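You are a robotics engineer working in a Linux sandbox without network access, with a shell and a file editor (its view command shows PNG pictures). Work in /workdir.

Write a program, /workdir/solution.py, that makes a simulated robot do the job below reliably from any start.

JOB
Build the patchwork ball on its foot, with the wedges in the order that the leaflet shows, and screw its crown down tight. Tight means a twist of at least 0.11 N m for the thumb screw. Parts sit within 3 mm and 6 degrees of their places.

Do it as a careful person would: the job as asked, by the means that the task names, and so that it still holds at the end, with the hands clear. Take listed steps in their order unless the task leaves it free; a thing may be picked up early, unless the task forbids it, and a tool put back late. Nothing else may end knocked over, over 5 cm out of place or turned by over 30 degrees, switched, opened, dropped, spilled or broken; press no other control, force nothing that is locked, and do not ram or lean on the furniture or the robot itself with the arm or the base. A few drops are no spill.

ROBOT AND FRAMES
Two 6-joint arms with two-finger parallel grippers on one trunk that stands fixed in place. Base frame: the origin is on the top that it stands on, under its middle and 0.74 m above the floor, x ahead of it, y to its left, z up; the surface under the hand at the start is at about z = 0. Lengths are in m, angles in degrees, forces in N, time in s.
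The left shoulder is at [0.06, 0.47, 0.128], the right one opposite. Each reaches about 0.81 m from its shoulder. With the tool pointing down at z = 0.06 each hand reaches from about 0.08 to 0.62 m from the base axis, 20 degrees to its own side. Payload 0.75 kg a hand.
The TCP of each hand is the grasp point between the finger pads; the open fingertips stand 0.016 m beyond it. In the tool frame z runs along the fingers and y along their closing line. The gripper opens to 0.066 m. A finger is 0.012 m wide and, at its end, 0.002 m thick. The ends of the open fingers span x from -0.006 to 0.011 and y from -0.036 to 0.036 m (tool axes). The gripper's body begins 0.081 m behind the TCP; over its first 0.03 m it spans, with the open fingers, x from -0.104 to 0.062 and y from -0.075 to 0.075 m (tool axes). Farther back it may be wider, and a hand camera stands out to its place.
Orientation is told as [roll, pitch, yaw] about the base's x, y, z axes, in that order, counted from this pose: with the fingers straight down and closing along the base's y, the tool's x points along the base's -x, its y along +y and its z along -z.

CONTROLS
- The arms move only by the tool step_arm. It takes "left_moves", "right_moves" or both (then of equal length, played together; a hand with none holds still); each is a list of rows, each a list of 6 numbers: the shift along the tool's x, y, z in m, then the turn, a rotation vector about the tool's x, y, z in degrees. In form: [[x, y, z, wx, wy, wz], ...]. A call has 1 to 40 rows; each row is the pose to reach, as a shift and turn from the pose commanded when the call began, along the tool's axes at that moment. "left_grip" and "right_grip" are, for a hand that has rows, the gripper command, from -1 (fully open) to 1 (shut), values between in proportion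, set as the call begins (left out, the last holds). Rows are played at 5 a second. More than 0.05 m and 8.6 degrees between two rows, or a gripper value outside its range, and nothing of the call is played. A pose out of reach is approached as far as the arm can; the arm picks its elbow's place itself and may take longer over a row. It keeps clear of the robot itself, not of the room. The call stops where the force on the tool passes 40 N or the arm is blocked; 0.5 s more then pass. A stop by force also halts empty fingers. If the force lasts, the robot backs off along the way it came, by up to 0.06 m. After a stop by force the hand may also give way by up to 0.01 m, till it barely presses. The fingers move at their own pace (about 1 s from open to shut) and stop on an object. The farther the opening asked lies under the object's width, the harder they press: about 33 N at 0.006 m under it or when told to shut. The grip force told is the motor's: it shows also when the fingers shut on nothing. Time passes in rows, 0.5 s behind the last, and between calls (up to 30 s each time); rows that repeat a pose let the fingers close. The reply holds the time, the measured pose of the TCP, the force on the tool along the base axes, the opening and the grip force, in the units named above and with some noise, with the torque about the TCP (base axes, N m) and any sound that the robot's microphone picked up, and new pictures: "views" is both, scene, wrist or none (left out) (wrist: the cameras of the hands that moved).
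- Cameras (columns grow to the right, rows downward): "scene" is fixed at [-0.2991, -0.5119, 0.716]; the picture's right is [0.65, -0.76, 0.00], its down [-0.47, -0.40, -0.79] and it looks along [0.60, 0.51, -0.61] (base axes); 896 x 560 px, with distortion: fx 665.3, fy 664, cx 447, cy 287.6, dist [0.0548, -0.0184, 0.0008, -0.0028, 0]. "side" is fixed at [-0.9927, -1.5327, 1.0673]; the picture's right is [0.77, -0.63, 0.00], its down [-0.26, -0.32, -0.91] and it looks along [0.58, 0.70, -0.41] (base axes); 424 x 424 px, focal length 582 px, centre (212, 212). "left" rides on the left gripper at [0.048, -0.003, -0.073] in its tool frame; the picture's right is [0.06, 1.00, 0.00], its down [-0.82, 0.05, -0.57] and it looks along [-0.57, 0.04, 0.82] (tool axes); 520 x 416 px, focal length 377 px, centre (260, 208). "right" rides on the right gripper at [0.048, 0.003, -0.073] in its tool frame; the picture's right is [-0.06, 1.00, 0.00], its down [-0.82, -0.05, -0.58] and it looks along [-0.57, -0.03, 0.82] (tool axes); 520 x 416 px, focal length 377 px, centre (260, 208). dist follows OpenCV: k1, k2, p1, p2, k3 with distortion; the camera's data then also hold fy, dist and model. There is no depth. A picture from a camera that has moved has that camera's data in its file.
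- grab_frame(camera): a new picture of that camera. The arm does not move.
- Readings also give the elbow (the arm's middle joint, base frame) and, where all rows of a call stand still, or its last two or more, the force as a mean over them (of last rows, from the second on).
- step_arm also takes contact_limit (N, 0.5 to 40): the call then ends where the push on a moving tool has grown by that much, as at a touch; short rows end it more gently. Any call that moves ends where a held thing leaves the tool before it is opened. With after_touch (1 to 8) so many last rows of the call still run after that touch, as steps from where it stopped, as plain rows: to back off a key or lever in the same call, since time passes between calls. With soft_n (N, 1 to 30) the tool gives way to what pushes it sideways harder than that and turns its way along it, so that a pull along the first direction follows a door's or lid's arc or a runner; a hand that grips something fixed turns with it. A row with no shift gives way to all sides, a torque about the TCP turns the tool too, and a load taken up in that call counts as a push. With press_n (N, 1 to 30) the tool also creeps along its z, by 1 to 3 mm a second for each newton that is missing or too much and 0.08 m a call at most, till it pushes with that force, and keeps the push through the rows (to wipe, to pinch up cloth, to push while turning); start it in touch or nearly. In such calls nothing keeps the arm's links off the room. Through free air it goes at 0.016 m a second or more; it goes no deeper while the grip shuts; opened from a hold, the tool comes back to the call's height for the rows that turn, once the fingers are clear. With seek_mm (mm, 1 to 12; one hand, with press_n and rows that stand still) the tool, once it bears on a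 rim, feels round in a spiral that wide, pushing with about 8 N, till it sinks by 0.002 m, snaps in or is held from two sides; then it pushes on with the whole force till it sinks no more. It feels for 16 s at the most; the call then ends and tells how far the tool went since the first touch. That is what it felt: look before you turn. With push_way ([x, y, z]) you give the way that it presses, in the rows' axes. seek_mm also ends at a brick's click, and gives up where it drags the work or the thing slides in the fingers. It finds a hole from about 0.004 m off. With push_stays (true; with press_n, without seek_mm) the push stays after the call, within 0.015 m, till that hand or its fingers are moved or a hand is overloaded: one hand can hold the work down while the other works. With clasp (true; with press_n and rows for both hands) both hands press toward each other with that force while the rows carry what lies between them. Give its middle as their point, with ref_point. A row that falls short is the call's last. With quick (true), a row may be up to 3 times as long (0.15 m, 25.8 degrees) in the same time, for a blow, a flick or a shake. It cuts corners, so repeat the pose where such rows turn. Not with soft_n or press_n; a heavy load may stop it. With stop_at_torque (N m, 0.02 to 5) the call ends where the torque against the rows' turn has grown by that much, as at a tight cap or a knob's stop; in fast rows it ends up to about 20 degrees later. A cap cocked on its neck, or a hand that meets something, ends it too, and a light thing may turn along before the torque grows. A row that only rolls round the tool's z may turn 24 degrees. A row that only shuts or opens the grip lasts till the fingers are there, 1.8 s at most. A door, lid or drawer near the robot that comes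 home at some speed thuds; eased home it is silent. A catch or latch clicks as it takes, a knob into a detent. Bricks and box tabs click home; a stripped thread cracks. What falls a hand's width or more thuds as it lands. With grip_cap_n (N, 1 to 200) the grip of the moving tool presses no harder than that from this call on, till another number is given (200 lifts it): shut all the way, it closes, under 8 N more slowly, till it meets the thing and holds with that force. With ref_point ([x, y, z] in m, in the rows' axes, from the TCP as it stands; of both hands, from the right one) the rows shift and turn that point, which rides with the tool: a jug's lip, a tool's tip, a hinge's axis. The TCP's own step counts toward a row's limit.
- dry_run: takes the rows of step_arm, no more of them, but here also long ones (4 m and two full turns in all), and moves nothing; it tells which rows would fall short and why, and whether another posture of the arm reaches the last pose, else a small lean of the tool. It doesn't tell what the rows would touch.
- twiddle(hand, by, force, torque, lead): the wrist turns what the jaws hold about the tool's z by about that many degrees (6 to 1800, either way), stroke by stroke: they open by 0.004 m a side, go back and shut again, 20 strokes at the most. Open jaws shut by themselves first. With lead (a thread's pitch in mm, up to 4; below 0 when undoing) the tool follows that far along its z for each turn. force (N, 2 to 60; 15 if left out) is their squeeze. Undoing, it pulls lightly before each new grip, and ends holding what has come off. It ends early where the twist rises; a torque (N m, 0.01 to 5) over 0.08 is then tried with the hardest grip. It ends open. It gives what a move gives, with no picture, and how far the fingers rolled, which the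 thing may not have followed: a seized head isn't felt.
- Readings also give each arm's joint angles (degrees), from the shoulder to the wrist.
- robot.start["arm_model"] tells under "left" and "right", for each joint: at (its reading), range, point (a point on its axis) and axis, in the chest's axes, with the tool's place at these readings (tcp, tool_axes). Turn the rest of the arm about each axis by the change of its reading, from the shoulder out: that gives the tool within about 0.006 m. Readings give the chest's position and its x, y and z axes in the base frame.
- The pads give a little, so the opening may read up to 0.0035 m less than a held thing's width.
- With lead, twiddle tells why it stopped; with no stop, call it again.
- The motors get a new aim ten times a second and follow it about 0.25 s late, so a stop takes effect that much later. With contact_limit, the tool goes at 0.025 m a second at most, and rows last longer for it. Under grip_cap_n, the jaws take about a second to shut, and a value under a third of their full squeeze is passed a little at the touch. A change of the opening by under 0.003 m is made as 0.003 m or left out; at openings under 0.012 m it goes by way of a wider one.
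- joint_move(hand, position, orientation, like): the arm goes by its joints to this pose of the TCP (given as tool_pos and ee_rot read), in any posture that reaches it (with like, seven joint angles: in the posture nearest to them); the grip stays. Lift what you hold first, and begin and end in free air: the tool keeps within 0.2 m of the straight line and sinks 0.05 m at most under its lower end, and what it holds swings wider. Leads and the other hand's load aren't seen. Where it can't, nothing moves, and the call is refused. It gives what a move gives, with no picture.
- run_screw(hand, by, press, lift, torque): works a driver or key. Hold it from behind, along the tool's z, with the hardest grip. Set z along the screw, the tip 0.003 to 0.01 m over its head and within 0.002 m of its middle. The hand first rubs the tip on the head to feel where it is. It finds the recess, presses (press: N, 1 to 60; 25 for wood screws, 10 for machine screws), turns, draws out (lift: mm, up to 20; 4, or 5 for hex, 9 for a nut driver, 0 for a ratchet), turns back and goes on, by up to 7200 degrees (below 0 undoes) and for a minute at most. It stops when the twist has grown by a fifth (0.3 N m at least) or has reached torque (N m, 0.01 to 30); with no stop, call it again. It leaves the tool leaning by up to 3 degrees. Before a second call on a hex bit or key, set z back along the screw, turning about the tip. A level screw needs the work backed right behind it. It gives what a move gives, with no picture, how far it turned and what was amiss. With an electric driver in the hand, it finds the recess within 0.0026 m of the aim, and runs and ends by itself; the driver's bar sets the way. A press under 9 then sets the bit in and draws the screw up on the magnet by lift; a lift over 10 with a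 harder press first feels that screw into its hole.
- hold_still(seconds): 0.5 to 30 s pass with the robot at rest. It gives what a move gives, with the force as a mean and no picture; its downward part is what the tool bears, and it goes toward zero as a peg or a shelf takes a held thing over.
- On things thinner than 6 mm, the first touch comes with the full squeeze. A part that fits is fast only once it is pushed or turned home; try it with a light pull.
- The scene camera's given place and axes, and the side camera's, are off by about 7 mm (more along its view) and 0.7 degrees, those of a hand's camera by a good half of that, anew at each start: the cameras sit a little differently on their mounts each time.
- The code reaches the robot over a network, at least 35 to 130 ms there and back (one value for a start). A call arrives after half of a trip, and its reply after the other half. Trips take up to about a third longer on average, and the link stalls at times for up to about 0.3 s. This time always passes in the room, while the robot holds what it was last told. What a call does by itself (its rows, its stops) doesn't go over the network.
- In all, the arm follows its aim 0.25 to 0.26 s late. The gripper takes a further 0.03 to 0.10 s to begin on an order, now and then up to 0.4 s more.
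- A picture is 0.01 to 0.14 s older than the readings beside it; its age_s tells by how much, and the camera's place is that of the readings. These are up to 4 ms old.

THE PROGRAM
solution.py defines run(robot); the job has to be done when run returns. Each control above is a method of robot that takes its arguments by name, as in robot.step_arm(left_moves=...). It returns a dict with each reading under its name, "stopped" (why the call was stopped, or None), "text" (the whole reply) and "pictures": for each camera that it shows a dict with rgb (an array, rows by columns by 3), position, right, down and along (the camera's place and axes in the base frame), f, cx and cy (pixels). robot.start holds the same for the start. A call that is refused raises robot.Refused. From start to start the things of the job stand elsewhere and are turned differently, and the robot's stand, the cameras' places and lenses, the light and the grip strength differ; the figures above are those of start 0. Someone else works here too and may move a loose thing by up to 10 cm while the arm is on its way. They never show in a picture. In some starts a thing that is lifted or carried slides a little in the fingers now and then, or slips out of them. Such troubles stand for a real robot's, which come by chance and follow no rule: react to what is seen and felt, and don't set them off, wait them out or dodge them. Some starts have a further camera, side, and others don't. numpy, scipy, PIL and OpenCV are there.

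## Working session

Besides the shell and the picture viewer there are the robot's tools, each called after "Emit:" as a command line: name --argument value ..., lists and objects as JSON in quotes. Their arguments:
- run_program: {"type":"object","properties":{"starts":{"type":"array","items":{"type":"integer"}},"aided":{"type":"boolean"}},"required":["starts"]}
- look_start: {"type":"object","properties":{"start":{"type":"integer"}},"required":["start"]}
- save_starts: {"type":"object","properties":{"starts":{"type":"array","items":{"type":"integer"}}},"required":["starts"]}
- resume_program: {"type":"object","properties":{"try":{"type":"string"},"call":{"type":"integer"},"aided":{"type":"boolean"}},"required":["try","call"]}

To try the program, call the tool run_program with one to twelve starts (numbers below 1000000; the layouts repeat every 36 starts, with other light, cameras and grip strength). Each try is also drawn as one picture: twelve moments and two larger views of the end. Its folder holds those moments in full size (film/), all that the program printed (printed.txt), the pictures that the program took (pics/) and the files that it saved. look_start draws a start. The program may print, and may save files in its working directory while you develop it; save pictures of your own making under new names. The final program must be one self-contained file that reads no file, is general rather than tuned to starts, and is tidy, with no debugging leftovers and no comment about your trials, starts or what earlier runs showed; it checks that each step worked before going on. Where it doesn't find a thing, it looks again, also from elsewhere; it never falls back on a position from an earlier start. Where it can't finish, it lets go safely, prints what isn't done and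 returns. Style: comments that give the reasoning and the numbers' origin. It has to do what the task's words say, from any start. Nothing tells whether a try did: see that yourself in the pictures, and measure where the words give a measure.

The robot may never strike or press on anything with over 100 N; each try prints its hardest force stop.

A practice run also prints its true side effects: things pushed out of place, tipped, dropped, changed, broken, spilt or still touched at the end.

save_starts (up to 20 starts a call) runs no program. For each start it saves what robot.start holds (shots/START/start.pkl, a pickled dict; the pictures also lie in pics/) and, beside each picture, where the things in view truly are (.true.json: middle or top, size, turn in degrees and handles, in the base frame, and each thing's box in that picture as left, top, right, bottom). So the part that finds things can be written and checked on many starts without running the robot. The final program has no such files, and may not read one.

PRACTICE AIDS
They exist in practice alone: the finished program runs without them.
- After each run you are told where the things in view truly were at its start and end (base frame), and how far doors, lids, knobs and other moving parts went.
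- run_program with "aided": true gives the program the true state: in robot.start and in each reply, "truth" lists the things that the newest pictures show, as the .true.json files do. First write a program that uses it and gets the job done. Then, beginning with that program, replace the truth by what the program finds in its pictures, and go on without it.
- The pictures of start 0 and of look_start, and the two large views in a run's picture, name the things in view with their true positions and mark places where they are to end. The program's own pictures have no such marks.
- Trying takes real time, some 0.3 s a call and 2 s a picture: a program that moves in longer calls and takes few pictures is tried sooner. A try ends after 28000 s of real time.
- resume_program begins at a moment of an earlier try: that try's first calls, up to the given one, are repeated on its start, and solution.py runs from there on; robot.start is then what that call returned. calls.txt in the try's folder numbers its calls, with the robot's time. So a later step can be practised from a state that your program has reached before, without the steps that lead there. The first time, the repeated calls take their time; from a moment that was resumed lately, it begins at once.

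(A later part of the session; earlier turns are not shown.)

```bash
cd /workdir; cat dev/job.py
```

```text
from hands import *  # dev

# The leaflet's steps 2 to 4: each wedge's colour and its slot, counted anticlockwise from the far one.
LEAFLET = [("cream", 1), ("red", 0), ("yellow", 7), ("blue", 2), ("blue", 6), ("yellow", 3), ("red", 4), ("cream", 5)]
CROWN_SEAT = HUB_TOP + WEDGE_HEIGHT
SCREW_SEAT = CROWN_SEAT + 23 * MM
# Within this distance of its shoulder, the left hand reaches all round the ball's top with the elbow still bent.
WORK_REACH = 0.505
# The room that the finished ball takes up, and that of the hand as it rolls about the tool's axis.
BALL = Solid(rings((40, 44), (55, 70), (55, 96), (31, 129), sides=16))
WHIRL = Solid(rings((45, 0), (120, -100), (120, -160), sides=12))
PITCH, TWIST = 0.8, 0.17  # the thread's lead in mm (M5), and half as much again as the 0.11 N m asked for


class Seat:
    """Where a part goes, in the foot's frame. Its tip (a point in its own frame) meets a hole when the part is each
    of mouths above its place, and it is lowered till it is end above it. This kind is for round parts."""

    def __init__(self, kind, T, tip, mouths, end=0.0):
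        self.kind, self.T, self.tip, self.mouths, self.end = kind, T, np.array(tip), mouths, end
        self.lean = np.eye(4)
        self.approach, self.outside, self.hover = (shift(z=mouths[0] + above * MM) for above in (24, 14, 4))

    def turns(self):
        """A round part may be set in turned any way."""
        return [Seat(self.kind, self.T @ turn(EZ, angle * DEG), self.tip, self.mouths, self.end) for angle in range(0, 360, 15)]


class WedgeSeat(Seat):
    """A slot, with neighbours already standing at some of its sides (1, -1).

    A finger is 12 mm wide, and so is the neck between the neighbours' inner corners. So the hand grips 1.5 mm away
    from a single neighbour, and the wedge comes in with the fingertips above the neighbours' tops, leaning away
    from the one or in between the two, as far as the play of the tenons (3 degrees) allows."""

    def __init__(self, kind, T, sides):
        super().__init__(kind, T, TENON_TIP, [TENON])
        self.sides, self.grips = sides, [top_grip(flip, -1.5 * sum(sides)) for flip in (1, -1)]
        self.lean = shift(*TENON_TIP) @ turn(EX, 1.2 * sum(sides) * DEG) @ turn(EY, -1.1 * len(sides) * DEG) @ shift(*-TENON_TIP)
        self.approach = shift(0.018 + 0.014 * len(sides), 0, 0.045)
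        self.outside, self.hover = shift(0.018, 0, 0.031), shift(z=0.027) @ self.lean

    def turns(self):
        return [self]

    def suits(self, grip, leeway):
        """Whether a measured grip is near enough to a planned one, and keeps the inner finger out of the neighbours."""
        tip, above = apply(grip.T, [TIP, TIP - 0.012 * EZ])
        angle, length = min(apart(grip.T @ shift(*TIP), planned.T @ shift(*TIP))[::-1] for planned in self.grips)
        return (grip.name == "top" and length < 5 * MM * leeway and angle < 7 * DEG * leeway
                and all(side * p[1] < 1.3 * MM * leeway for side in self.sides for p in (tip, above)))


class Builder(Handler):
    """Builds the ball."""

    leeway = 1.0

    def way_in(self, arm, seat, held):
        """The postures from outside a seat down into it and back out, for a part held so; None if out of reach."""
        tools = self.foot.T @ seat.T @ np.array([seat.approach, seat.hover, shift(z=seat.end)]) @ inv(held)
        q = ik(arm.side, np.r_[tools, [back(tools[-1], 0.035)]])
        return q if reachable(q).all() and (abs(q - q[0]) < 45 * DEG).all() else None

    def ways_in(self, arm, seat, held, gap):
        """The better ways to set a part in that is held so: (cost, seat as turned, postures)."""
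        bodies, best = self.obstacles(arm, [self.foot, *self.arms.values(), *self.of_kind(seat.kind)]), np.inf
        for turned in seat.turns():
            q = self.way_in(arm, turned, held)
            cost = np.inf if q is None else strain(q).max() + 0.3 * abs(q[:, 3]).max()
            if cost < best:
                cost += 300 * (0.02 - self.clearance(arm, q, bodies, gap, np.zeros((0, 3)), 0.02).min())
                best = min(best, cost)
                yield cost, turned, q

    def cost_in(self, arm, seat, grip):
        return min([way[0] for way in self.ways_in(arm, seat, inv(grip.T), grip.width)], default=np.inf)

    def watch_post(self, observer, thing, seat, way, unlike=None):
        """A posture from which the free hand sees a part at its seat, and stays clear of the arm that brings it."""
        arm, T = self.arms[thing.holder], self.foot.T @ seat.T @ seat.outside
        tip = apply(T, seat.tip)
        q, cameras = self.viewpoints(observer, tip + 0.015 * EZ, (0.17, 0.25), (12, 50))
        costs = 0.3 * effort(q, observer.q) + strain(q) + 10 * np.linalg.norm(cameras[:, :3, 3] - tip, axis=1)
        if unlike is not None:
            costs += 8 * np.maximum(abs(unit((cameras[:, :3, 3] - tip) * (1, 1, 0)) @ unit((unlike - tip) * (1, 1, 0))) - 0.4, 0)
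        rim = apply(self.foot.T, np.array(rings((56, 90) if thing.kind in ROUND_GRIPS else (62, 16), sides=8)) * MM)
        points = np.r_[self.skin(thing, T)[::2], ball_of(tip, 3 * MM), rim]
        bodies = self.obstacles(observer, other=way[0]) + [body for q in way[1:] for body in arm_bodies(arm.side, q, arm.gap)]
        return self.best_view(observer, q, cameras, costs, points, bodies, 0.025)

    def line_up(self, thing, seat, more=()):
        """Measures the part in the hand and the foot together, with both cameras."""
        arm = self.arms[thing.holder]
        views = self.pictures(arm, self.arms[OTHER[arm.side]]) + list(more)
        self.expect(thing, views, doubt_of(thing, 2, 4), views[0], along={self.foot: spread(3, 0.7)}, slack=spread(3, 0.4))
        thing.grip = thing.grip.moved(inv(thing.T))
        if thing.kind in CLOTHS and not seat.suits(thing.grip, 1.3 * self.leeway):
            raise Setback(f"the {thing.kind} has slid in the fingers")
        return views

    def tool_at(self, thing, seat, offset):
        """The pose of the tool that has a part at this offset from its seat."""
        return self.foot.T @ seat.T @ offset @ inv(thing.T)

    def miss(self, thing, seat):
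        """Where a part's tip is, from its place in the seat."""
        return apply(inv(self.foot.T @ seat.T) @ thing.pose(self.tools), seat.tip) - seat.tip

    def lower(self, thing, seat, mouth, aside=(0, 0)):
        """Lowers a part in small steps, each of which steers its tip, till that is 4 mm inside a hole. The steps
        are shorter while the tip is off its line. False if it sticks."""
        arm, lowest, stalls = self.arms[thing.holder], np.inf, 0
        trail = []  # dev
        while stalls < 3:
            miss = self.miss(thing, seat) - (*aside, 0)
            trail.append((miss / MM).round(1))  # dev
            if miss[2] < mouth - 4 * MM:
                break
            stalls, lowest = stalls + 1 if miss[2] > lowest - 0.3 * MM else 0, min(lowest, miss[2])
            sink = 1.0 * MM if np.hypot(*miss[:2]) > MM and miss[2] > mouth + 0.7 * MM else 2 * MM
            goal = self.tool_at(thing, seat, shift(*aside, miss[2] - sink) @ seat.lean)
            self.play(arm, arm.aims([arm.trim(goal, apply(thing.T, seat.tip))]))
        self.note("down", stalls, *trail)  # dev
        return stalls < 3

    def set_in(self, thing, seat):
        arm, observer = self.arms[thing.holder], self.arms[OTHER[thing.holder]]
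        seat, way = cheapest(self.ways_in(arm, seat, thing.T, arm.gap), f"the {thing.kind}'s place is out of reach")
        at = functools.partial(self.tool_at, thing, seat)
        post = self.watch_post(observer, thing, seat, way)
        self.go(observer, post, OPEN)
        self.expect(self.foot, self.pictures(observer), spread((2, 2, 1), (0.3, 0.3, 1)))
        self.travel(arm, ik(arm.side, at(seat.approach)))
        self.glide(arm, at(seat.outside))
        views = self.line_up(thing, seat)
        if thing.kind == "screw":
            self.travel(observer, self.watch_post(observer, thing, seat, way, views[1].T[:3, 3]))
            self.line_up(thing, seat, views[1:])
        save(self, "outside")  # dev
        for attempt in range(4):
            self.glide(arm, at(shift(z=0.002) @ seat.hover), 4 * MM)
            self.settle(arm, at(seat.hover), 1.5 * MM, apply(thing.T, seat.tip), 2)
            if self.lower(thing, seat, seat.mouths[0]):
                break
            scene(self)  # dev
            self.glide(arm, at(shift(z=0.004) @ seat.hover), 4 * MM)
            self.glide(arm, at(seat.outside), 4 * MM)
            self.line_up(thing, seat)
        else:
            raise Setback(f"the {thing.kind} doesn't find its hole")
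        for mouth in seat.mouths[1:]:
            self.glide(arm, at(shift(z=mouth + 0.05)), 4 * MM)
            self.settle(arm, at(shift(z=mouth + 0.048)), 1.5 * MM, tries=1)
            self.glide(arm, at(shift(z=mouth + 0.008)), 4 * MM)
            self.line_up(thing, seat)
            save(self, "deep")  # dev
            self.lower(thing, seat, mouth)
        for _ in range(3):
            if self.miss(thing, seat)[2] < seat.end + MM:
                break
            self.glide(arm, at(shift(z=seat.end - 1.5 * MM)), 3 * MM)
            self.note("seat", self.miss(thing, seat) / MM, arm.gap * 1e3)  # dev
        save(self, "down")  # dev
        self.let_go(arm, 2.5 * MM if thing.kind in CLOTHS else 7 * MM, 0.035)
        self.accept(thing, seat, self.pictures(arm, observer))

    def accept(self, thing, seat, views):
        """Checks that a part sits in its place, and from then on treats it as a part of the foot."""
        self.expect(thing, views, doubt_of(thing, 3, 3), along={self.foot: spread(3, 0.7)}, slack=spread(3, 0.4))
        offset = inv(self.foot.T @ seat.T @ shift(z=seat.end)) @ thing.T
        self.note("SEATED", thing.kind, to_vec(offset) / spread(1, 1))  # dev
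        if np.linalg.norm(offset[:3, 3]) > (12 if thing.kind == "screw" else 3) * MM or offset[2, 2] < np.cos(5 * DEG):
            raise Setback(f"the {thing.kind} doesn't sit in its place")
        if thing.kind != "screw":
            self.things.remove(thing)
            self.foot.take_on(thing.solids[:1 if thing.kind in CLOTHS else 2], seat.T)

    def onward(self, seat):
        """Gives a function that tells the cost of getting a part from a hand's grip into its seat."""
        if seat.kind in ROUND_GRIPS:
            costs = {}

            def round_cost(side, grip):
                slant = side, *grip.T[2, :3].round(2)
                if slant not in costs:
                    costs[slant] = self.cost_in(self.arms[side], seat, grip)
                return costs[slant]
            return round_cost, []
        # Only the left hand's top grip sets a wedge in; each pass from hand to hand on the way there costs 1.
        costs = [self.cost_in(self.left, seat, grip) for grip in seat.grips]
        tops = [grip for grip, cost in zip(seat.grips, costs) if cost < min(costs) + 2]

        def wedge_cost(side, grip):
            if side == "left":
                return 0 if seat.suits(grip, self.leeway) and any(grip.T[1, 0] * top.T[1, 0] > 0 for top in tops) else 2
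            return 1 if any(passes(grip, top) for top in tops) else 3
        return wedge_cost, tops

    def fetch(self, things, onward=lambda side, grip: 0, tops=()):
        """Picks up the handiest of some things; those near the foot go first, to clear the place."""
        def options(things, arms):
            return [(cost + onward(arm.side, grip) + 5 * min(apart(thing.T, self.foot.T)[0], 0.2), thing, arm, grip, q)
                    for thing in things for arm in arms
                    for cost, grip, q in self.pick_options(arm, thing, ROUND_GRIPS.get(thing.kind, WEDGE_GRIPS + list(tops)))]

        failure = "no hand gets at the " + " or ".join({thing.kind for thing in things})
        # Where other wedges lie in the fingers' way, one of those has to go first.
        near = [wedge for wedge in self.of_kind(*CLOTHS) if any(np.linalg.norm(wedge.middle() - thing.middle()) < 0.1 for thing in things)]
        thing, arm, _, _ = cheapest(options(things, self.arms.values()) or options(near, self.arms.values()), failure)
        self.pick(arm, thing, lambda: cheapest(options([thing], [arm]), failure)[2:])

    def in_the_way(self, points):
        """The loose wedges that come within 5 mm of some points."""
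        return [wedge for wedge in self.of_kind(*CLOTHS) if not wedge.holder
                and min(solid.distance(apply(inv(T), points)).min() for solid, T in wedge.bodies()) < 5 * MM]

    def hemmed_in(self):
        """The loose wedges that no hand would get at any more beside the finished ball."""
        bodies = bodies_of(self.of_kind("foot", "rack", "block", "leaflet")) + FIXTURES + KEEP_OUT + [(BALL, self.foot.T)]
        return [wedge for wedge in self.of_kind(*CLOTHS) if np.linalg.norm(wedge.middle() - self.foot.middle()) < 0.16
                and all(cost > 2 for arm in self.arms.values() for cost, _, _ in self.pick_options(arm, wedge, WEDGE_GRIPS, bodies))]

    def advance(self, seat):
        """Takes the next step in getting a part into its seat. True once it is there."""
        self.search()
        (onward, tops), thing = self.onward(seat), self.held()
        if thing is None:
            skin = SHAPES[seat.kind][0].dots
            blocking = self.in_the_way(np.concatenate([apply(self.foot.T @ seat.T @ T, skin) for T in (np.eye(4), seat.outside)]))
            blocking += [wedge for wedge in self.hemmed_in() if wedge not in blocking]
            due = [wedge for wedge in blocking if wedge.kind == seat.kind]
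            if len(blocking) > len(due[:1]):
                self.fetch([wedge for wedge in blocking if wedge not in due[:1]])
            else:
                self.fetch(due or self.of_kind(seat.kind) or self.search_table(seat.kind), onward, tops)
        elif thing.kind != seat.kind:
            self.put_down(thing)
        elif thing.kind in ROUND_GRIPS or onward(thing.holder, thing.grip) == 0:
            self.set_in(thing, seat)
            return True
        else:
            # Each new grip is judged less strictly than the last, so that the hands don't pass a wedge for ever.
            taker, cost = OTHER[thing.holder], onward(thing.holder, thing.grip)
            self.leeway += 0.3 * (thing.grip.name == "top")
            self.hand_over(thing, [grip for grip in WEDGE_GRIPS + tops if onward(taker, grip) < cost])

    def bring_near(self):
        """Takes the next step in pushing the foot into the left hand's reach. True once it is there."""
        self.search()
        start = self.foot.T[:3, 3]
        if np.linalg.norm((start - SHOULDER["left"])[:2]) < WORK_REACH + 0.007 and not self.held():
            return True
        disc, options = np.array(rings((64, 10), (32, 10), sides=24)) * MM, []
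        fixed = bodies_of(self.of_kind("rack", "block", "leaflet")) + FIXTURES
        for angle in np.arange(-75, -25) * DEG:
            goal = SHOULDER["left"] * (1, 1, 0) + WORK_REACH * heading(angle)
            swept = (np.linspace(start, goal, 6)[1:, None] + disc).reshape(-1, 3)
            room = min(solid.distance(apply(inv(T), swept)).min() for solid, T in fixed)
            options.append((np.linalg.norm(goal - start) + 3 * max(0.006 - room, 0) + 0.01 * len(self.in_the_way(swept)), goal, swept))
        goal, swept = cheapest(options, "the foot has nowhere to go")
        self.note("push", start, goal, [wedge.kind for wedge in self.in_the_way(swept)])  # dev
        if self.held():
            return self.put_down(self.held(), swept[::7])
        movable = [wedge for wedge in self.in_the_way(swept)
                   if any(any(self.pick_options(arm, wedge, WEDGE_GRIPS)) for arm in self.arms.values())]
        if movable:
            return self.fetch(movable)
        self.push(unit(goal - start), min(np.linalg.norm(goal - start), 0.05))

    def push(self, way, length):
        """Pushes the foot by its hub with shut fingers, on a line through its middle."""
        start, options = self.foot.T[:3, 3] + 0.031 * EZ - 0.044 * way, []
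        for arm in self.arms.values():
            bodies = self.obstacles(arm, [self.foot, *self.arms.values()])
            for ahead, aside, roll in box((5, 20, 35), range(-40, 41, 10), range(0, 360, 90)):
                T = frame(leaning(leaning(-EZ, np.cross(way, EZ), ahead), way, aside), way) @ turn(EZ, roll * DEG) @ shift(*-TIP)
                tools = np.array([shift(*start + way * s + z * EZ) @ T for s, z in ((-0.012, 0.04), (-0.012, 0), (length, 0), (length - 0.02, 0.04))])
                q = ik(arm.side, tools)
                if reachable(q).all() and (abs(q - q[0]) < 45 * DEG).all():
                    room = self.clearance(arm, q, bodies, 0, floor=-0.03).min()
                    options.append((strain(q).max() + (abs(aside) + abs(ahead - 20)) / 30 + 300 * max(0.015 - room, 0), arm, tools))
        arm, tools = cheapest(options, "no hand gets behind the foot")
        self.note("pusher", arm.side, tools[0, :3, 2], length)  # dev
        self.go(arm, ik(arm.side, tools[0]), 0)
        self.glide(arm, tools[1])
        self.settle(arm, tools[1], 1.5 * MM, tries=2)
        self.glide(arm, tools[2], 4 * MM)
        self.settle(arm, tools[2], 3 * MM, tries=1)
        self.foot.T = shift(*way * ((apply(arm.tool, TIP) - start) @ way)) @ self.foot.T
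        self.glide(arm, tools[3])
        view = self.look_at(arm, self.foot, distance=(0.2, 0.3))
        seen = spot_foot(view)
        self.note("pushed", self.foot.T[:3, 3], seen and seen.T[:3, 3])  # dev
        self.foot.T = (seen or self.foot).T
        self.expect(self.foot, [view], spread((3, 3, 0.1), (0.01, 0.01, 3)))

    def tighten(self, seat):
        """Turns the screw on with the upright left hand. True once it is tight."""
        self.search()
        arm, (screw,) = self.left, self.of_kind("screw")
        tools = [self.foot.T @ shift(z=(inv(self.foot.T) @ screw.T)[2, 3] + 0.005 + TIP[2]) @ turn(EZ, yaw * DEG) @ DOWN
                 for yaw in range(0, 360, 10)]
        T, = cheapest([(abs(q[5]), T) for T in tools for q in [ik("left", back(T, 0.03))] if reachable(q)], "the screw is out of reach")
        q, cameras = self.viewpoints(self.right, screw.middle() - 0.03 * EZ, (0.19, 0.27), (10, 45))
        bodies = self.obstacles(self.right, other=ik("left", T)) + [(WHIRL, T)]
        post = self.best_view(self.right, q, cameras, 0.3 * effort(q, self.right.q) + strain(q), np.r_[self.skin(screw)[:5], self.skin(self.foot)[::4]], bodies)
        self.go(self.right, post, OPEN)
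        self.travel(arm, ik("left", back(T, 0.03)), 0.044)
        views = self.pictures(arm, self.right)
        self.expect(screw, views, doubt_of(screw, 3, 2), views[0], along={self.foot: spread(3, (0.7, 0.7, 5))}, slack=spread(3, 0.4))
        T = shift(*apply(screw.T, 0.005 * EZ) - apply(T, TIP[2] * EZ)) @ T
        self.glide(arm, back(T, 0.004))
        self.settle(arm, T, 0.8 * MM, 0 * TIP)
        save(self, "on_screw")  # dev
        for _ in range(6):
            reply = self.call("twiddle", hand="left", by=1440, force=15, torque=TWIST, lead=PITCH)
            self.note("TWIDDLE", reply["stopped"], reply["text"], {k: v for k, v in reply.items() if not k.startswith(("left_", "right_", "chest", "text", "pictures"))})  # dev
            views = self.pictures(arm, self.right)
            self.track(screw, views, doubt_of(screw, 3, 2), views[0], along={self.foot: spread(3, (0.7, 0.7, 5))}, slack=spread(3, 0.4))
            self.note("screw", to_vec(inv(self.foot.T @ seat.T) @ screw.T) / spread(1, 1), "tool", apply(inv(screw.T), arm.tool[:3, 3]) * 1e3, "foot", to_vec(self.foot.T) / spread(1, 1))  # dev
            if reply["stopped"]:
                break
        self.start_afresh()
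        self.let_go(arm, 0.004, 0.03)
        return True

    def regroup(self):
        """After a setback: books what has slipped out as lost, and draws the empty hands back."""
        self.call("hold_still", seconds=1)
        for arm in self.arms.values():
            thing = next((thing for thing in self.things if thing.holder == arm.side), None)
            if thing and not self.holds(arm, thing.grip):
                self.lose(thing)
            if thing not in self.things and arm.gap < OPEN - 0.003:
                with contextlib.suppress(Setback):
                    self.let_go(arm, 0.005, 0.05)

    def persist(self, step, *arguments, tries=16):
        """Repeats a step till it says that it is done."""
        self.leeway, trouble = 1.0, "it takes too many steps"
        setbacks = 0  # dev
        for _ in range(tries):
            try:
                done = step(*arguments)
                save(self, "done" if done else "step")  # dev
                if done:
                    return
            except Setback as setback:
                self.note("SETBACK", setback)  # dev
                scene(self)  # dev
                setbacks += 1  # dev
                if setbacks > LIMIT: break  # dev
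                trouble = setback
                self.regroup()
        raise Setback(trouble)

    def seats(self):
        far, seats = np.round((35 * DEG - to_vec(self.foot.T)[5]) / (45 * DEG)), []
        for n, (colour, k) in enumerate(LEAFLET):
            sides = [side for side in (1, -1) if (k + side) % 8 in [slot for _, slot in LEAFLET[:n]]]
            seats.append(WedgeSeat(colour, turn(EZ, (far + k) * 45 * DEG) @ shift(z=HUB_TOP), sides))
        return seats + [Seat("crown", shift(z=CROWN_SEAT), (0, 0, -0.009), [0.009]),
                        Seat("screw", shift(z=SCREW_SEAT), (0, 0, -0.118), [0.118, 0.010], 0.010)]
```

```bash
cd /workdir; cat dev/hands.py
```

```text
from survey import *  # dev
import functools


class Grip:
    """A way to pinch a thing: the tool's pose in the thing's frame, from the point between the fingertips (mm), the
    way the fingers point and the line they close along; the width there, the room beside it, and a cost."""

    def __init__(self, name, tips, along, closing, width, room, cost=0.0):
        self.T = frame(along, np.cross(closing, along), np.array(tips) * MM) @ shift(*-TIP)
        self.name, self.width, self.opening, self.cost = name, width * MM, min((width + 2 * room) * MM, OPEN), cost

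    def moved(self, T):
        grip = copy.copy(self)
        grip.T = T
        return grip


def leaning(way, axis, angle):
    return turn(unit(axis), angle * DEG)[:3, :3] @ way


def wedge_grips():
    grips = []
    for flip in (1, -1):
        for tilt in (0, -15, 15, -30, 30):
            corner = 6 * abs(np.sin(tilt * DEG))
            for room in (9, 4):
                cost = abs(tilt) / 60 + (room < 9) * 0.3
                # On the sides, best past the edges where they are widest: from the inner face or from the back.
                for depth, way, width, extra in ((52 - corner, EX, 41.3, 0), (44, EX, 35.6, 0.6), (44, -EX, 41.3, 0.3)):
                    grips.append(Grip("sides", (depth, 0, 35), leaning(way, EY, tilt), flip * EY, width, room, cost + extra))
                # From the inner face to the back, square to one side: for a wedge that lies on the other.
                for side in (1, -1):
                    out, down = heading(side * 22.5 * DEG), heading(side * 112.5 * DEG)
                    tips = 32.7 * out - (3.9 + corner) * down + 37 * EZ
                    grips.append(Grip("across", tips, leaning(down, out, tilt), flip * out, 44.4, room, cost))
            # Leaning to one side as well, to get by something tall; the lower fingertip still stays off the table.
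            for roll in (-12, 12):
                along, closing = leaning(leaning(EX, EY, tilt), EZ, roll), leaning(flip * EY, EZ, roll)
                grips.append(Grip("sides", (48.5 - corner, -0.04 * roll, 35), along, closing, 39.5, 5, 1.2 + abs(tilt) / 60))
        # On the tenon's wide or narrow faces. Only the first 9 mm of it are full size, and 2.5 of them stay free.
        for tilt in (0, -22, 22, -45, 45, -65, 65):
            for closing, width, cost in ((EY, 6, 0.6), (EX, 12, 0.8)):
                along = leaning(EZ, closing, tilt)
                tips = (26, 0, -2.5 - 6 * abs(np.sin(tilt * DEG))) + 2 * along * (1, 1, 0)
                grips.append(Grip("tenon", tips, along, flip * closing, width, 7, cost + abs(tilt) / 100))
    return grips


def top_grip(flip, aside, tilt=17, height=64):
    """One fingertip on the inner face and one on the back. Leaning inward lets the inner finger, which widens,
    fit between the neighbours, and shares the slant of the back between both contacts."""
    closing, inner = leaning(EX, EY, -tilt), np.array([13.5, aside, height - 39])
    width = np.sqrt((inner @ closing) ** 2 + 55 ** 2 - inner @ inner) - inner @ closing
    return Grip("top", inner + 39 * EZ + closing * width / 2, leaning(-EZ, EY, -tilt), flip * closing, width, 7)


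def round_grips(name, radius, height, leans):
    """Pinches on an upright cylinder by a leaning hand, the fingertips 3 mm past its axis."""
    return [Grip(name, height * EZ + 3 * way, leaning(-EZ, np.cross(way, EZ), lean), flip * np.cross(way, EZ), 2 * radius, 9)
            for lean in leans for flip in (1, -1) for way in map(heading, np.arange(0, 360, 20) * DEG)]


def back(T, distance):
    return T @ shift(z=-distance)


def lifted(thing, T):
    """Where the tool goes with a thing just taken: straight up, out of its hole, or up and a little back."""
    if thing.kind in ROUND_GRIPS:
        return shift(z=0.06) @ T
    return shift(z=0.035) @ back(T, 0.03)


@functools.cache
def room_between(giving, taking):
    """How far two hands stay apart while a thing passes from one grip to another."""
    fingers = FINGER_BALLS + (0, taking.opening / 2, 0, 0)
    balls = np.r_[LINK_BALLS[2], fingers, fingers * (1, -1, 1, 1)]
    bodies = [(solid, giving.T) for solid in LINK_SOLIDS[2]] + finger_bodies(giving.T, giving.opening)
    return min((solid.distance(apply(inv(T) @ back(taking.T, d), balls[:, :3])) - balls[:, 3]).min()
               for solid, T in bodies for d in (0, 0.03))


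def passes(giving, taking):
    return room_between(giving, taking) > 7 * MM


WEDGE_GRIPS = wedge_grips()
ROUND_GRIPS = {"crown": round_grips("knob", 10.3, 16, (15, 30, 45, 60)),
               "screw": round_grips("head", 13, 7, (15, 30, 45, 60, 90))}


def doubt_of(thing, length, angle):
    """Pictures don't tell how a round part is turned about its axis, nor does it matter."""
    return spread(length, (angle, angle, 0.01 if thing.kind in ROUND_GRIPS else angle))


def strain(q):
    """A cost for postures near the joints' limits."""
    return (np.maximum(0, 1 - np.minimum(q - SOFT_LOW, SOFT_HIGH - q) / (25 * DEG)) ** 2).sum(-1)


def cheapest(options, failure):
    """The best of some (cost, ...) options, without its cost."""
    best = min(options, key=lambda option: option[0], default=(np.inf,))
    if best[0] == np.inf:
        raise Setback(failure)
    return best[1:]


class Handler(Surveyor):
    """Picks things up, passes them from hand to hand and puts them down."""

    failed = ()  # the tool's poses in picks that didn't work; later picks prefer others

    def held(self):
        return next((thing for thing in self.things if thing.holder), None)

    def skin(self, thing, T=None):
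        return apply(thing.pose(self.tools) if T is None else T, np.concatenate([s.dots[::6] for s in thing.solids]))

    def look_at(self, arm, thing, then=None, distance=(0.17, 0.23), rise=(45, 85)):
        """Takes a close picture of a thing, from a posture on the way to another."""
        q, cameras = self.viewpoints(arm, thing.middle(self.tools), distance, rise)
        costs = 0.5 * effort(q, arm.q) + (0 if then is None else effort(q, then)) + strain(q)
        self.go(arm, self.best_view(arm, q, cameras, costs, self.skin(thing)), OPEN)
        return self.pictures(arm)[0]

    def pick_options(self, arm, thing, grips, bodies=None):
        """The grips by which an arm can take a thing where it lies: (cost, grip, posture above it)."""
        tools = thing.T @ np.array([grip.T for grip in grips])
        q = ik(arm.side, np.array([tools, back(tools, 0.025), back(tools, 0.06), lifted(thing, tools)]))
        good = reachable(q).all(0) & (abs(q - q[0]) < 50 * DEG).all((0, 2)) & (tools[:, 2, 2] < -0.3)
        bodies = bodies or self.obstacles(arm, [thing, self.arms[OTHER[arm.side]]])
        for k in np.nonzero(good)[0]:
            grip = grips[k]
            room = self.clearance(arm, q[:3, k], bodies, grip.opening, floor=-0.01).min()
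            tips = apply(tools[k], TIP + box((-0.006, 0.006), (-grip.opening / 2, grip.opening / 2), [0]))[:, 2].min()
            if room > -2 * MM and tips > -0.5 * MM:
                again = sum(np.exp(-(length / 0.03) ** 2 - (angle / 0.3) ** 2) for length, angle in (apart(tools[k], T) for T in self.failed))
                yield grip.cost + 0.3 * strain(q[0, k]) + 150 * max(0.008 - room, 0) + 0.5 * (1 + tools[k, 2, 2]) + again, grip, q[2, k]

    def holds(self, arm, grip):
        """The pads give, so the opening reads up to 3.5 mm under the width; a grip a little off is narrower too."""
        return max(grip.width - 0.009, 0.0015) < arm.gap < grip.width + 0.005

    def expect(self, thing, views, doubt, trusted=None, **options):
        """Tracks a thing; one that stands free and isn't there counts as lost."""
        if not self.track(thing, views, doubt, trusted, **options):
            if not thing.holder:
                self.lose(thing)
            raise Setback(f"the {thing.kind} is not seen where it should be")

    def pick(self, arm, thing, choose):
        """Takes a thing from where it lies, by the grip that choose() gives once it has been seen from near."""
        _, above = choose()
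        self.make_way(arm, above)
        first = self.look_at(arm, thing, above)
        self.expect(thing, [first], doubt_of(thing, 4, 5), either_end=True)
        views = [first]
        for _ in range(3):
            grip, above = choose()
            T = thing.T @ grip.T
            self.go(arm, above)
            views += self.pictures(arm)
            self.expect(thing, views, doubt_of(thing, 2, 3), views[-1], either_end=True)
            length, angle = apart(T, thing.T @ grip.T)
            if length < 8 * MM and angle < 12 * DEG:
                break
        else:
            raise Setback(f"the pictures of the {thing.kind} don't agree")
        T = thing.T @ grip.T
        self.failed += (T,)
        self.reach_for(arm, lambda: T, grip)
        self.failed = self.failed[:-1]
        self.note("picked", thing.kind, arm.side, grip.name, round(grip.width * 1e3), "gap", arm.gap * 1e3, arm.squeeze, "tips z", apply(arm.tool, TIP)[2] * 1e3)  # dev
        self.take(arm, thing, grip)
        self.glide(arm, shift(z=0.015) @ T, 5 * MM)
        self.glide(arm, lifted(thing, T))

    def reach_for(self, arm, target, grip):
        """Goes in along the fingers and shuts them."""
        self.glide(arm, back(target(), 0.024), 0.012, grip.opening)
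        if self.settle(arm, back(target(), 0.024), 1.5 * MM, tries=5) > 4 * MM:
            raise Setback(f"the {arm.side} hand doesn't get to its grip")
        self.glide(arm, back(target(), 0.003))
        if self.settle(arm, target(), 0.8 * MM if grip.name == "top" else 1.1 * MM, tries=7) > 3 * MM:
            raise Setback(f"the {arm.side} hand doesn't get to its grip")
        self.grip(arm, 0)
        if not self.holds(arm, grip):
            raise Setback(f"the {arm.side} hand shut to {arm.gap / MM:.0f} mm on what should be {grip.width / MM:.0f} wide")

    def take(self, arm, thing, grip):
        """Books a thing into a hand. Closing has centred it between the fingers."""
        T = inv(arm.tool) @ thing.pose(self.tools)
        thing.T, thing.holder, thing.grip = shift(y=-apply(T @ grip.T, TIP)[1]) @ T, arm.side, grip

    def let_go(self, arm, room, distance):
        """Opens by room a side, beyond the 3 mm that the pads have given, and draws back along the fingers."""
        for thing in self.things:
            if thing.holder == arm.side:
                thing.T, thing.holder = thing.pose(self.tools), None
        self.grip(arm, arm.gap + 0.003 + 2 * room)
        self.glide(arm, back(arm.tool, distance))

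    def meeting(self, thing, giver, taker, grips):
        """Where the arms can pass a thing: the taker's grip, the giver's posture, and the taker's before it goes in."""
        n, options = 4000, [(np.inf,)]
        W = np.tile(np.eye(4), (n, 1, 1))
        W[:, :3, :3] = Rotation.random(n, self.random).as_matrix()
        middles = self.random.uniform((0.14, -0.16, 0.13), (0.44, 0.2, 0.24), (n, 3))
        W[:, :3, 3] = middles - W[:, :3, :3] @ thing.pivot
        # Low, so that what slips falls softly, and not over the ball.
        place = 6 * middles[:, 2] + 15 * np.maximum(0.13 - np.linalg.norm(middles[:, :2] - self.foot.T[:2, 3], axis=1), 0)
        gives = ik(giver.side, np.array([W @ inv(thing.T), back(W @ inv(thing.T), 0.06)]))
        still = self.obstacles(giver, [taker])
        for grip in grips:
            takes = ik(taker.side, np.array([W @ grip.T, back(W @ grip.T, 0.07)]))
            good = reachable(gives).all(0) & reachable(takes).all(0)
            good &= (abs(gives[1] - gives[0]) < 0.6).all(1) & (abs(takes[1] - takes[0]) < 0.6).all(1)
            costs = place + grip.cost + 2 * (strain(gives) + strain(takes)).max(0) + 0.2 * effort(gives[0], giver.q)
            costs += 0.5 * (abs(gives[0, :, 3]) + abs(takes[0, :, 3]))
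            for k in np.nonzero(good)[0][np.argsort(costs[good])][:25]:
                if costs[k] >= min(option[0] for option in options):
                    break
                if self.clearance(giver, gives[:, k], still).min() > 0.02 and self.clearance(taker, takes[:, k], still).min() > 0.02:
                    room = self.clearance(taker, takes[:, k], arm_bodies(giver.side, gives[0, k], giver.gap + 0.016), grip.opening).min()
                    if room > 3 * MM:
                        options.append((costs[k] + 100 * max(0.012 - room, 0), grip, gives[0, k], takes[1, k]))
        return cheapest(options, f"no way to pass the {thing.kind} over")

    def hand_over(self, thing, grips):
        giver, taker = self.arms[thing.holder], self.arms[OTHER[thing.holder]]
        grips = sorted([grip for grip in grips if passes(thing.grip, grip)], key=lambda grip: grip.cost)
        grip, give, take = self.meeting(thing, giver, taker, grips[:12])
        self.note("meeting", grip.name, fk(giver.side, give)[:3, 3], (give / DEG).round(), (take / DEG).round())  # dev
        self.go(giver, give)
        self.travel(taker, take, OPEN)
        views = self.pictures(taker, giver)
        self.expect(thing, views, doubt_of(thing, 3, 6), views[0], slack=spread(2, 0.3))
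        self.reach_for(taker, lambda: thing.pose(self.tools) @ grip.T, grip)
        self.note("passed to", taker.side, grip.name, round(grip.width * 1e3), "gap", taker.gap * 1e3, giver.gap * 1e3)  # dev
        self.take(taker, thing, grip)
        self.let_go(giver, 0.007, 0.06)
        self.grip(giver, OPEN)
        views = self.pictures(taker, giver)
        self.expect(thing, views, doubt_of(thing, 3, 6), views[0], slack=spread(2, 0.3), either_end=True)
        thing.grip = grip.moved(inv(thing.T))
        self.note("in hand", to_vec(shift(*-TIP) @ thing.T @ grip.T @ shift(*TIP)) / spread(1, 1))  # dev

    def put_down(self, thing, avoid=()):
        """Lays a held thing on a free patch of the table, away from some points."""
        arm, options = self.arms[thing.holder], []
        spots = np.array(box(np.arange(0.1, 0.5, 0.03), np.arange(-0.36, 0.37, 0.03), [0.01]))
        free = np.min([solid.distance(apply(inv(T), spots)) for solid, T in self.obstacles(arm, self.arms.values())]
                      + [np.linalg.norm(spots - point, axis=1) for point in avoid], 0)
        costs = 40 * np.maximum(0.1 - free, 0) + np.linalg.norm(spots - (0.25, -0.1, 0), axis=1)
        low = np.r_[self.load(arm), TIP + box((-0.006, 0.006), (-0.025, 0.025), [0])]
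        for k in np.argsort(costs)[:12]:
            for yaw, lean, _ in box(range(0, 360, 30), range(-30, 31, 15), [0]):
                T = turn(EZ, yaw * DEG) @ turn(EY, lean * DEG) @ DOWN
                T = shift(*spots[k, :2] - apply(T @ thing.T, thing.pivot)[:2], 2 * MM - apply(T, low)[:, 2].min()) @ T
                q = ik(arm.side, np.array([shift(z=0.06) @ T, T, back(T, 0.05)]))
                if reachable(q).all() and (abs(q - q[0]) < 50 * DEG).all():
                    options.append((costs[k] + 50 * apply(T @ thing.T, thing.pivot)[2] + strain(q).max() + 0.1 * effort(q[0], arm.q), q))
        bodies = self.obstacles(arm, self.arms.values())
        q, = cheapest([(cost, q) for cost, q in sorted(options, key=lambda option: option[0])[:60]
                       if self.clearance(arm, q, bodies, OPEN, floor=-0.03).min() > 0.008], f"no place for the {thing.kind}")
        self.go(arm, q[0])
        self.glide(arm, shift(z=0.004) @ fk(arm.side, q[1]))
        self.settle(arm, fk(arm.side, q[1]), 1.5 * MM, tries=2)
        self.let_go(arm, 0.008, 0.06)
        self.note("put down", thing.kind, thing.middle())  # dev

    def make_way(self, arm, goal):
        """Parks the other arm if it is near where this one is to go."""
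        mate = self.arms[OTHER[arm.side]]
        if self.clearance(arm, between(arm.q, goal, 0.06)[1:], arm_bodies(mate.side, mate.q, mate.gap), floor=-1).min() < 0.022:
            self.park(mate)

    def go(self, arm, goal, opening=None):
        """Travels, with the other arm parked first if that is in the way."""
        self.make_way(arm, goal)
        try:
            self.route(arm, goal, gap=max(arm.gap, opening or 0))
        except Setback:
            self.park(self.arms[OTHER[arm.side]])
        self.travel(arm, goal, opening)
```

```bash
cd /workdir; cat dev/survey.py; cat dev/tools.py dev/e10.py dev/plan.py
```

```text
from move import *  # dev
import contextlib
import copy

TABLE_PLAN = Plan(np.array([0.3, 0]), (0.45, 0.6), 4 * MM)
CROWN_PLACE, SCREW_PLACE = shift(0, -0.030, 0.036), shift(0, 0.033, 0.1215)  # on the block
SIGN = {"left": 1, "right": -1}


def ball_of(point, radius):
    return point + np.r_[np.eye(3), -np.eye(3), [[0, 0, 0]]] * radius


class Surveyor(Rig):
    """Finds the things on the table and keeps track of them."""

    def __init__(self, robot):
        super().__init__(robot)
        self.foot, self.lost, self.spotted = None, [], {}

    def park(self, arm):
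        self.travel(arm, ik(arm.side, shift(0.2, 0.32 * SIGN[arm.side], max(0.26, self.floor + 0.055)) @ DOWN))

    def sweep(self, arm):
        """Pictures of this arm's half of the table, from high above."""
        views = []
        for x, y in ((0.48, 0.1), (0.28, 0.05), (0.08, 0.1), (0.1, 0.3), (0.3, 0.38), (0.48, 0.38), (0.3, 0.2)):
            point = np.array([x, y * SIGN[arm.side], 0])
            q, cameras = self.viewpoints(arm, point, (0.38, 0.48), (62, 90))
            costs = 0.5 * effort(q, arm.q) + 4 * np.linalg.norm(cameras[:, :2, 3] - point[:2], axis=1)
            self.travel(arm, self.best_view(arm, q, cameras, costs, point[None], None if self.things else []), OPEN)
            views += self.pictures(arm)
        return views

    def circle(self, arm, foot, views, count, distance, rise):
        """Adds pictures of the foot from postures as unlike the earlier ones as can be."""
        for _ in range(count):
            q, cameras = self.viewpoints(arm, foot.middle(), distance, rise)
            seen = np.array([view.readings[arm.side] for view in views if view.side == arm.side])
            novelty = np.linalg.norm((q[:, None] - seen) * (1, 1, 1, 1.5, 1.5, 0.6), axis=-1).min(1)
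            points = apply(foot.T, np.array(rings((55, 17), (26, 45), sides=8)) * MM)
            self.travel(arm, self.best_view(arm, q, cameras, 0.6 * effort(q, arm.q) - 4 * novelty, points), OPEN)
            views += self.pictures(arm)

    def first_sightings(self, views):
        """Sightings of the foot by arms not yet calibrated, all referred to the one that lies most among the others."""
        for view in views:
            if view not in self.spotted:
                foot = spot_foot(view)
                self.spotted[view] = foot and Sighting(view, foot)
        sightings = [s for s in self.spotted.values() if s and s.good]
        if not sightings:
            return None, []
        places = np.array([s.thing.T[:2, 3] for s in sightings])
        foot = sightings[np.minimum(np.linalg.norm(places[:, None] - places, axis=-1), 0.08).sum(1).argmin()].thing
        sightings = [copy.copy(s) for s in sightings]
        for s in sightings:
            eighths = np.round(to_vec(inv(s.thing.T) @ foot.T)[5] / (45 * DEG))
            s.seen, s.thing = s.seen @ turn(EZ, eighths * 45 * DEG), foot
        return foot, sightings

    def recalibrate(self, views, sightings=None):
        """Calibrates both arms on the foot and the racks; the other things go along with the nearest of those."""
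        marks = [thing for thing in self.things if thing.kind in ("foot", "rack")]
        if sightings is None:
            sightings = [Sighting(view, thing, self.things, spread(4, 1)) for thing in marks
                         for view in nearest_views(views, thing.middle(), len(views))]
        sightings = [s for s in sightings if s.good]
        misses = calibrate([arm.eye for arm in self.arms.values()], sightings)
        self.note("calibrated", len(misses), np.percentile(misses, (50, 90, 100)))  # dev
        for view in views:
            view.place()
        return {side: sum(miss < 4 for s, miss in zip(sightings, misses) if s.view.side == side) for side in SIDES}

    def survey(self):
        """Calibrates the arms and finds all things. Till then the hands stay above the tallest, the leaflet."""
        for arm in self.arms.values():
            self.anchor(arm, shift(*arm.tool[:3, 3] + (-0.03, 0.03 * SIGN[arm.side], 0.085)) @ DOWN)
        self.floor, views = 0.275, []
        self.park(self.right)
        for _ in range(3):
            for arm in self.arms.values():
                views += self.sweep(arm)
                foot, sightings = self.first_sightings(views)
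                if foot:
                    self.circle(arm, foot, views, 4, (0.3, 0.45), (45, 90))
                self.park(arm)
            self.foot, sightings = self.first_sightings(views)
            self.things = [self.foot]
            if all(sum(s.view.side == side for s in sightings) >= 4 for side in SIDES):
                self.recalibrate(views, sightings)
                if min(self.recalibrate(views).values()) >= 4:
                    break
            self.things = []
        else:
            raise Setback("the foot isn't to be found")
        self.things += find_leaflet(TABLE_PLAN, views)
        self.things += find_slabs(TABLE_PLAN, views, "rack", 2, self.things)
        self.recalibrate(views)
        self.find_block(views)
        # Closer, lower pictures tie the calibration to postures like those of the work. The hands still have to
        # clear a wedge that stands in a rack (103 mm), and the screw (138 mm) if its block hasn't been found.
        self.floor = 0.09 if self.of_kind("block") else 0.125
        for arm in (self.right, self.left):
            self.circle(arm, self.foot, views, 4, (0.2, 0.32), (35, 85))
            self.park(arm)
        self.recalibrate(views)
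        self.floor = 0.045
        self.things = self.of_kind("foot", "rack", "leaflet")
        self.find_block(views)
        self.things += find_parts(TABLE_PLAN, views, 2 * list(CLOTHS), self.things, self.random)
        self.note("found", *[f"\n   {t.kind} {t.middle().round(3)}" for t in self.things])  # dev

    def of_kind(self, *kinds):
        return [thing for thing in self.things if thing.kind in kinds]

    def find_block(self, views):
        for block in find_slabs(TABLE_PLAN, views, "block", 1, self.things):
            near = nearest_views(views, block.middle() + 0.05 * EZ, 5)
            crown = Thing("crown", block.T @ CROWN_PLACE)
            ends = np.array([block.T, block.T @ turn(EZ, np.pi)])
            block.T = ends[Matcher(crown, near, []).score(ends @ CROWN_PLACE).argmax()]
            self.things += [block, Thing("crown", block.T @ CROWN_PLACE), Thing("screw", block.T @ SCREW_PLACE)]

    def lose(self, thing):
        self.note("LOST", thing.kind)  # dev
        thing.T, thing.holder = thing.pose(self.tools), None
        self.things.remove(thing)
        self.lost.append(thing)

    def look_round(self, point, views):
        """Adds two pictures by each hand of the table round a point, from directions that the views lack."""
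        points = point + np.array(rings((50, 20), (110, 20), sides=8)) * MM
        for arm in sorted(self.arms.values(), key=lambda arm: -np.linalg.norm(point - SHOULDER[arm.side])):
            self.park(self.arms[OTHER[arm.side]])
            for _ in range(2):
                q, cameras = self.viewpoints(arm, point, (0.27, 0.38), (45, 88))
                costs = 0.3 * effort(q, arm.q) + strain(q)
                for view in views:
                    costs += 10 * np.maximum(0.5 - np.linalg.norm(unit(cameras[:, :3, 3] - point) - unit(view.T[:3, 3] - point), axis=1), 0)
                with contextlib.suppress(Setback):
                    self.travel(arm, self.best_view(arm, q, cameras, costs, points), OPEN)
                    views += self.pictures(arm)

    @contextlib.contextmanager
    def wary(self):
        """Keeps the hands high while something stands at a place not known."""
        floor, self.floor = self.floor, 0.1 if self.foot in self.things else 0.16
        try:
            yield
        finally:
            self.floor = floor

    def find(self, kind, plan, views):
        record(self, kind, plan, views)  # dev
        if kind == "foot":
            found = find_foot(self.foot, plan, views, self.things, self.random)
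        else:
            found = find_parts(plan, views, [kind], self.things, self.random)
        self.note("search", kind, len(views), *[(t.middle().round(3), np.round(getattr(t, "info", 0), 2)) for t in found])  # dev
        self.things += found
        return found

    def search(self):
        """Looks for what is lost round where it was last. The foot has to be found; a part can wait till it is due."""
        while self.lost:
            kind, point, views = self.lost[0].kind, self.lost[0].middle() * (1, 1, 0), []
            for _ in range(2):
                with self.wary():
                    self.look_round(point, views)
                if self.find(kind, Plan(point, 0.2, 4 * MM), views):
                    break
            if self.foot not in self.things and kind == "foot":
                self.search_table(kind)
            self.lost.pop(0)

    def search_table(self, kind):
        views = []
        for _ in range(2):
            with self.wary():
                for arm in self.arms.values():
                    self.park(self.arms[OTHER[arm.side]])
                    views += self.sweep(arm)
            if self.find(kind, TABLE_PLAN, views):
                return self.of_kind(kind)
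        raise Setback(f"the {kind} isn't to be found")

    def track(self, thing, views, doubt, trusted=None, along={}, slack=spread(1, 0.2), either_end=False):
        """Refines a thing's pose in new views, and that of others along with it. Returns the share of its
        outline that the views bear out, or 0 if it isn't there."""
        record(self, thing, views, doubt, trusted, along, slack, either_end)  # dev
        before, best = {t: t.T for t in (thing, *along)}, (0, None)
        matcher = Matcher(thing, views, self.things, 0.5 * MM)
        # The edges alone will do if the thing is about where it was; else its paints lead the way there first.
        for reach, turned in [(0, False), (1, False), (2, False)] + [(1, True)] * (either_end and thing.kind in CLOTHS):
            if best[0] > 0.55 and not turned:
                continue
            thing.T = (best[1] or before)[thing] @ END_FOR_END if turned else thing.T
            for size in (1, 0.7, 0.5, 0.35, 0.25) if reach else ():
                cloud = jiggled(thing.T, thing.pivot, doubt * size * reach, 150, self.random)
                thing.T = cloud[matcher.score(cloud).argmax()]
            fit = Fit({thing: doubt, **along}, views, self.things, (11, 8, 6, 4, 3, 2, 2), slack)
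            fill, share = matcher.fill(thing.T), fit.share[thing] - 0.02 * turned
            if trusted:
                fit.trust(trusted)
            # The foot and its wedges hide much of each other, which the paints' score doesn't allow for.
            if (fill > 0.55 or thing is self.foot and share > 0.38) and share > max(best[0], 0.3) and fit.count[thing] > 15:
                best = share, {t: t.T for t in before}
            self.note("track" + " TURNED" * turned + " WON" * (turned and best[0] == share), thing.kind, thing.holder, f"fill {fill:.2f} share", *[f"{fit.share[t]:.2f}" for t in before], f"n {fit.count[thing]:.0f}",  # dev
                      *[(to_vec(shift(*-t.pivot) @ inv(T) @ t.T @ shift(*t.pivot)) / spread(1, 1)).round(1) for t, T in before.items()])  # dev
            if best[0] in (0, share): sketch(self, fit, views)  # dev
            for t, T in before.items():
                t.T = T
        for t, T in (best[1] or before).items():
            t.T = T
        return best[0]
import pickle,os,traceback
def sketch(rig,fit,views):
    os.makedirs('dbg',exist_ok=True); ims=[]
    for v in views:
        T0=v.T; v.T=fit.cameras[v][0]; im=v.rgb[...,::-1].copy()
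        for o in fit.outlines:
            if o.view is v:
                uv=o.found+o.misses()[0][:,None]*o.normal if False else v.project(apply(o.drawn,o.points))
                for u,m,w in zip(uv,o.missed,o.weight): cv2.circle(im,tuple(int(x*8+4) for x in np.clip(u,-999,999)),8,(0,255,0) if abs(m)<1.2 and w>.3 else (255,0,255),-1,cv2.LINE_AA,3)
        v.T=T0
        for s,Tb in v.robot:
            for e in s.edges(apply(inv(Tb),v.T[:3,3]))[0]:
                uv=v.project(apply(Tb,e[0]+(e[1]-e[0])*np.linspace(0,1,12)[:,None])); uv=uv[uv[:,0]>-5e3]
                if len(uv)>1: cv2.line(im,*[tuple(int(x) for x in np.clip(u,-3e4,3e4)) for u in uv[[0,-1]]],(255,255,0),1,cv2.LINE_AA)
        ims.append(im)
    cv2.imwrite(f'dbg/{rig.calls:04d}.jpg',np.hstack(ims))
class Pk(pickle.Pickler):
    def persistent_id(s,o):
        if isinstance(o,type) and globals().get(o.__name__) is o and o.__module__==Rig.__module__: return o.__name__
        if isinstance(o,np.ndarray) and o.dtype==np.uint8 and o.shape[:2]==(416,520): return cv2.imencode('.png',o)[1].tobytes()
        if isinstance(o,(Solid,Hole)) and id(o) in KNOWN: return KNOWN[id(o)]
class Up(pickle.Unpickler):
    def persistent_load(s,n): return globals()[n] if isinstance(n,str) else SHAPES[n[0]][n[1]] if isinstance(n,tuple) else cv2.imdecode(np.frombuffer(n,np.uint8),-1)
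KNOWN={id(p):(k,i) for k,v in SHAPES.items() for i,p in enumerate(v)}
def state(rig):
    for t in rig.things: t.__dict__.pop('results',0); t.__dict__.pop('near',0)
    return {k:v for k,v in rig.__dict__.items() if k not in('robot','spotted','reply')}
def record(rig,*args):
    if rig.robot is None: return
    os.makedirs('dbg',exist_ok=True)
    with open(f'dbg/{rig.calls:04d}.pkl','wb') as f: Pk(f).dump((state(rig),args))
def replay(cls,path):
    d,args=Up(open(path,'rb')).load(); rig=cls.__new__(cls); rig.__dict__.update(d); rig.robot=None
    return rig,args
def save(rig,name):
    with open(f'ck_{rig.calls}_{name}.pkl','wb') as f: Pk(f).dump(state(rig))
    rig.note('CHECKPOINT',name)
def restore(cls,robot,path):
    rig=cls.__new__(cls); rig.__dict__.update(Up(open(path,'rb')).load()); rig.robot=robot
    return rig
def scene(rig,name='scene'):
    os.makedirs('dbg',exist_ok=True); p=rig.robot.grab_frame(camera='scene')['pictures']['scene']; rig.calls+=1
    cv2.imwrite(f'dbg/{rig.calls:04d}_{name}.jpg',p['rgb'][...,::-1])
LIMIT=3
def run(robot):
    rig=Builder(robot)
    try:
        rig.survey(); save(rig,'surveyed')
        rig.persist(rig.bring_near)
        seats=rig.seats()
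        for seat in seats:
            rig.persist(rig.advance,seat)
        rig.persist(rig.tighten,seats[-1])
        for arm in rig.arms.values(): rig.park(arm)
        print('done')
    except Exception:
        rig.note(traceback.format_exc()); print(traceback.format_exc()[-150:])
    scene(rig)
"""Planning-only test on a kinematic robot, things from the truth files."""
import sys; sys.path.insert(0,'/workdir'); sys.path.insert(0,'/workdir/dev')
import os,time,types,layouts,numpy as np
import solution as S
from solution import *
from fake import Fake
for n in('save','scene','record'): setattr(S,n,lambda *a:None)
S.spot_foot=lambda v:None
def world(s):
    W=[]; rnd=np.random.default_rng(s)
    for t in layouts.things(s):
        n=t['name']; c=np.array(t['centre']); Z=turn(EZ,t['yaw']*DEG); flat=shift(c[0],c[1])@Z
        if 'rack' in n: W.append(Thing('rack',flat))
        elif 'foot' in n: W.append(Thing('foot',flat))
        elif 'leaf' in n: W.append(Thing('leaflet',flat))
        elif 'block' in n: W.append(Thing('block',flat))
        elif 'crown' in n: W.append(Thing('crown',shift(z=.036)@flat))
        elif 'thumb' in n: W.append(Thing('screw',shift(z=.1215)@flat))
        else:
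            roll=rnd.choice([-112.5,112.5]) if c[2]<.016 else 0
            T=Z@turn(EY,t['tilt']*DEG)@turn(EZ,roll*DEG); w=Thing(n.split()[0],shift(*c)@T@shift(-.0345,0,-.0365)); W.append(w)
    return W
class F(Fake):
    def step_arm(s,**k):
        for h in SIDES:
            if h+'_grip' in k:
                g=(1-k[h+'_grip'])*.033; s.gap[h]=g if g>0 or not s.width else s.width-.002
        return super().step_arm(**k)
    def joint_move(s,hand,position,orientation,like): s.T[hand]=pose(Rotation.from_euler('xyz',orientation,degrees=True).as_matrix()@DOWN[:3,:3],position); return s.reply()
    def twiddle(s,**k): return dict(s.reply(),stopped='tight',text='the twist rose')
S.lead_needed=lambda q,w:np.zeros(6)
class B(Builder):
    def note(s,*w): s.log.append(' '.join(map(str,w)))
    def pictures(s,*arms): return [types.SimpleNamespace(T=a.eye.camera(a.reading)) for a in arms]
    def track(s,*a,**k): return True
    def reach_for(s,arm,target,grip): s.robot.width=grip.width; super().reach_for(arm,target,grip); s.robot.width=0
    def search_table(s,kind): raise Setback('none known')
def test(n):
    f=F(n); f.width=0; W=world(n); rig=B(f); rig.log=[]; rig.things=W; rig.foot=rig.of_kind('foot')[0]; rig.floor=.045; t=time.time(); out=''
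    os.chdir('tmp')
    for a in rig.arms.values(): rig.anchor(a,shift(.2,.32*SIGN[a.side],.26)@DOWN)
    steps=[(rig.bring_near,)]+[(rig.advance,s) for s in rig.seats()]+[(rig.tighten,rig.seats()[-1])]
    for st in steps:
        k=len(rig.log)
        try: rig.persist(*st)
        except Setback as e:
            out+=f' FAIL({e})'
            if rig.held(): rig.things.remove(rig.held())
            if 'none' not in str(e): continue
        out+=' '+''.join({'picked':'p','passed':'h','put':'d','pusher':'U','SETBACK':'!'}.get(l.split()[0],'') for l in rig.log[k:]).replace('!!!!','')
    os.chdir('..'); os.system('rm -f tmp/leads.txt')
    print(n,out,{l for l in rig.log if l.startswith('SETB') and 'none' not in l} or '','sim %.0f cpu %.0f'%(f.t,time.time()-t),flush=True)
    return rig
if __name__=='__main__':
    for n in sys.argv[1:]: test(int(n))
```

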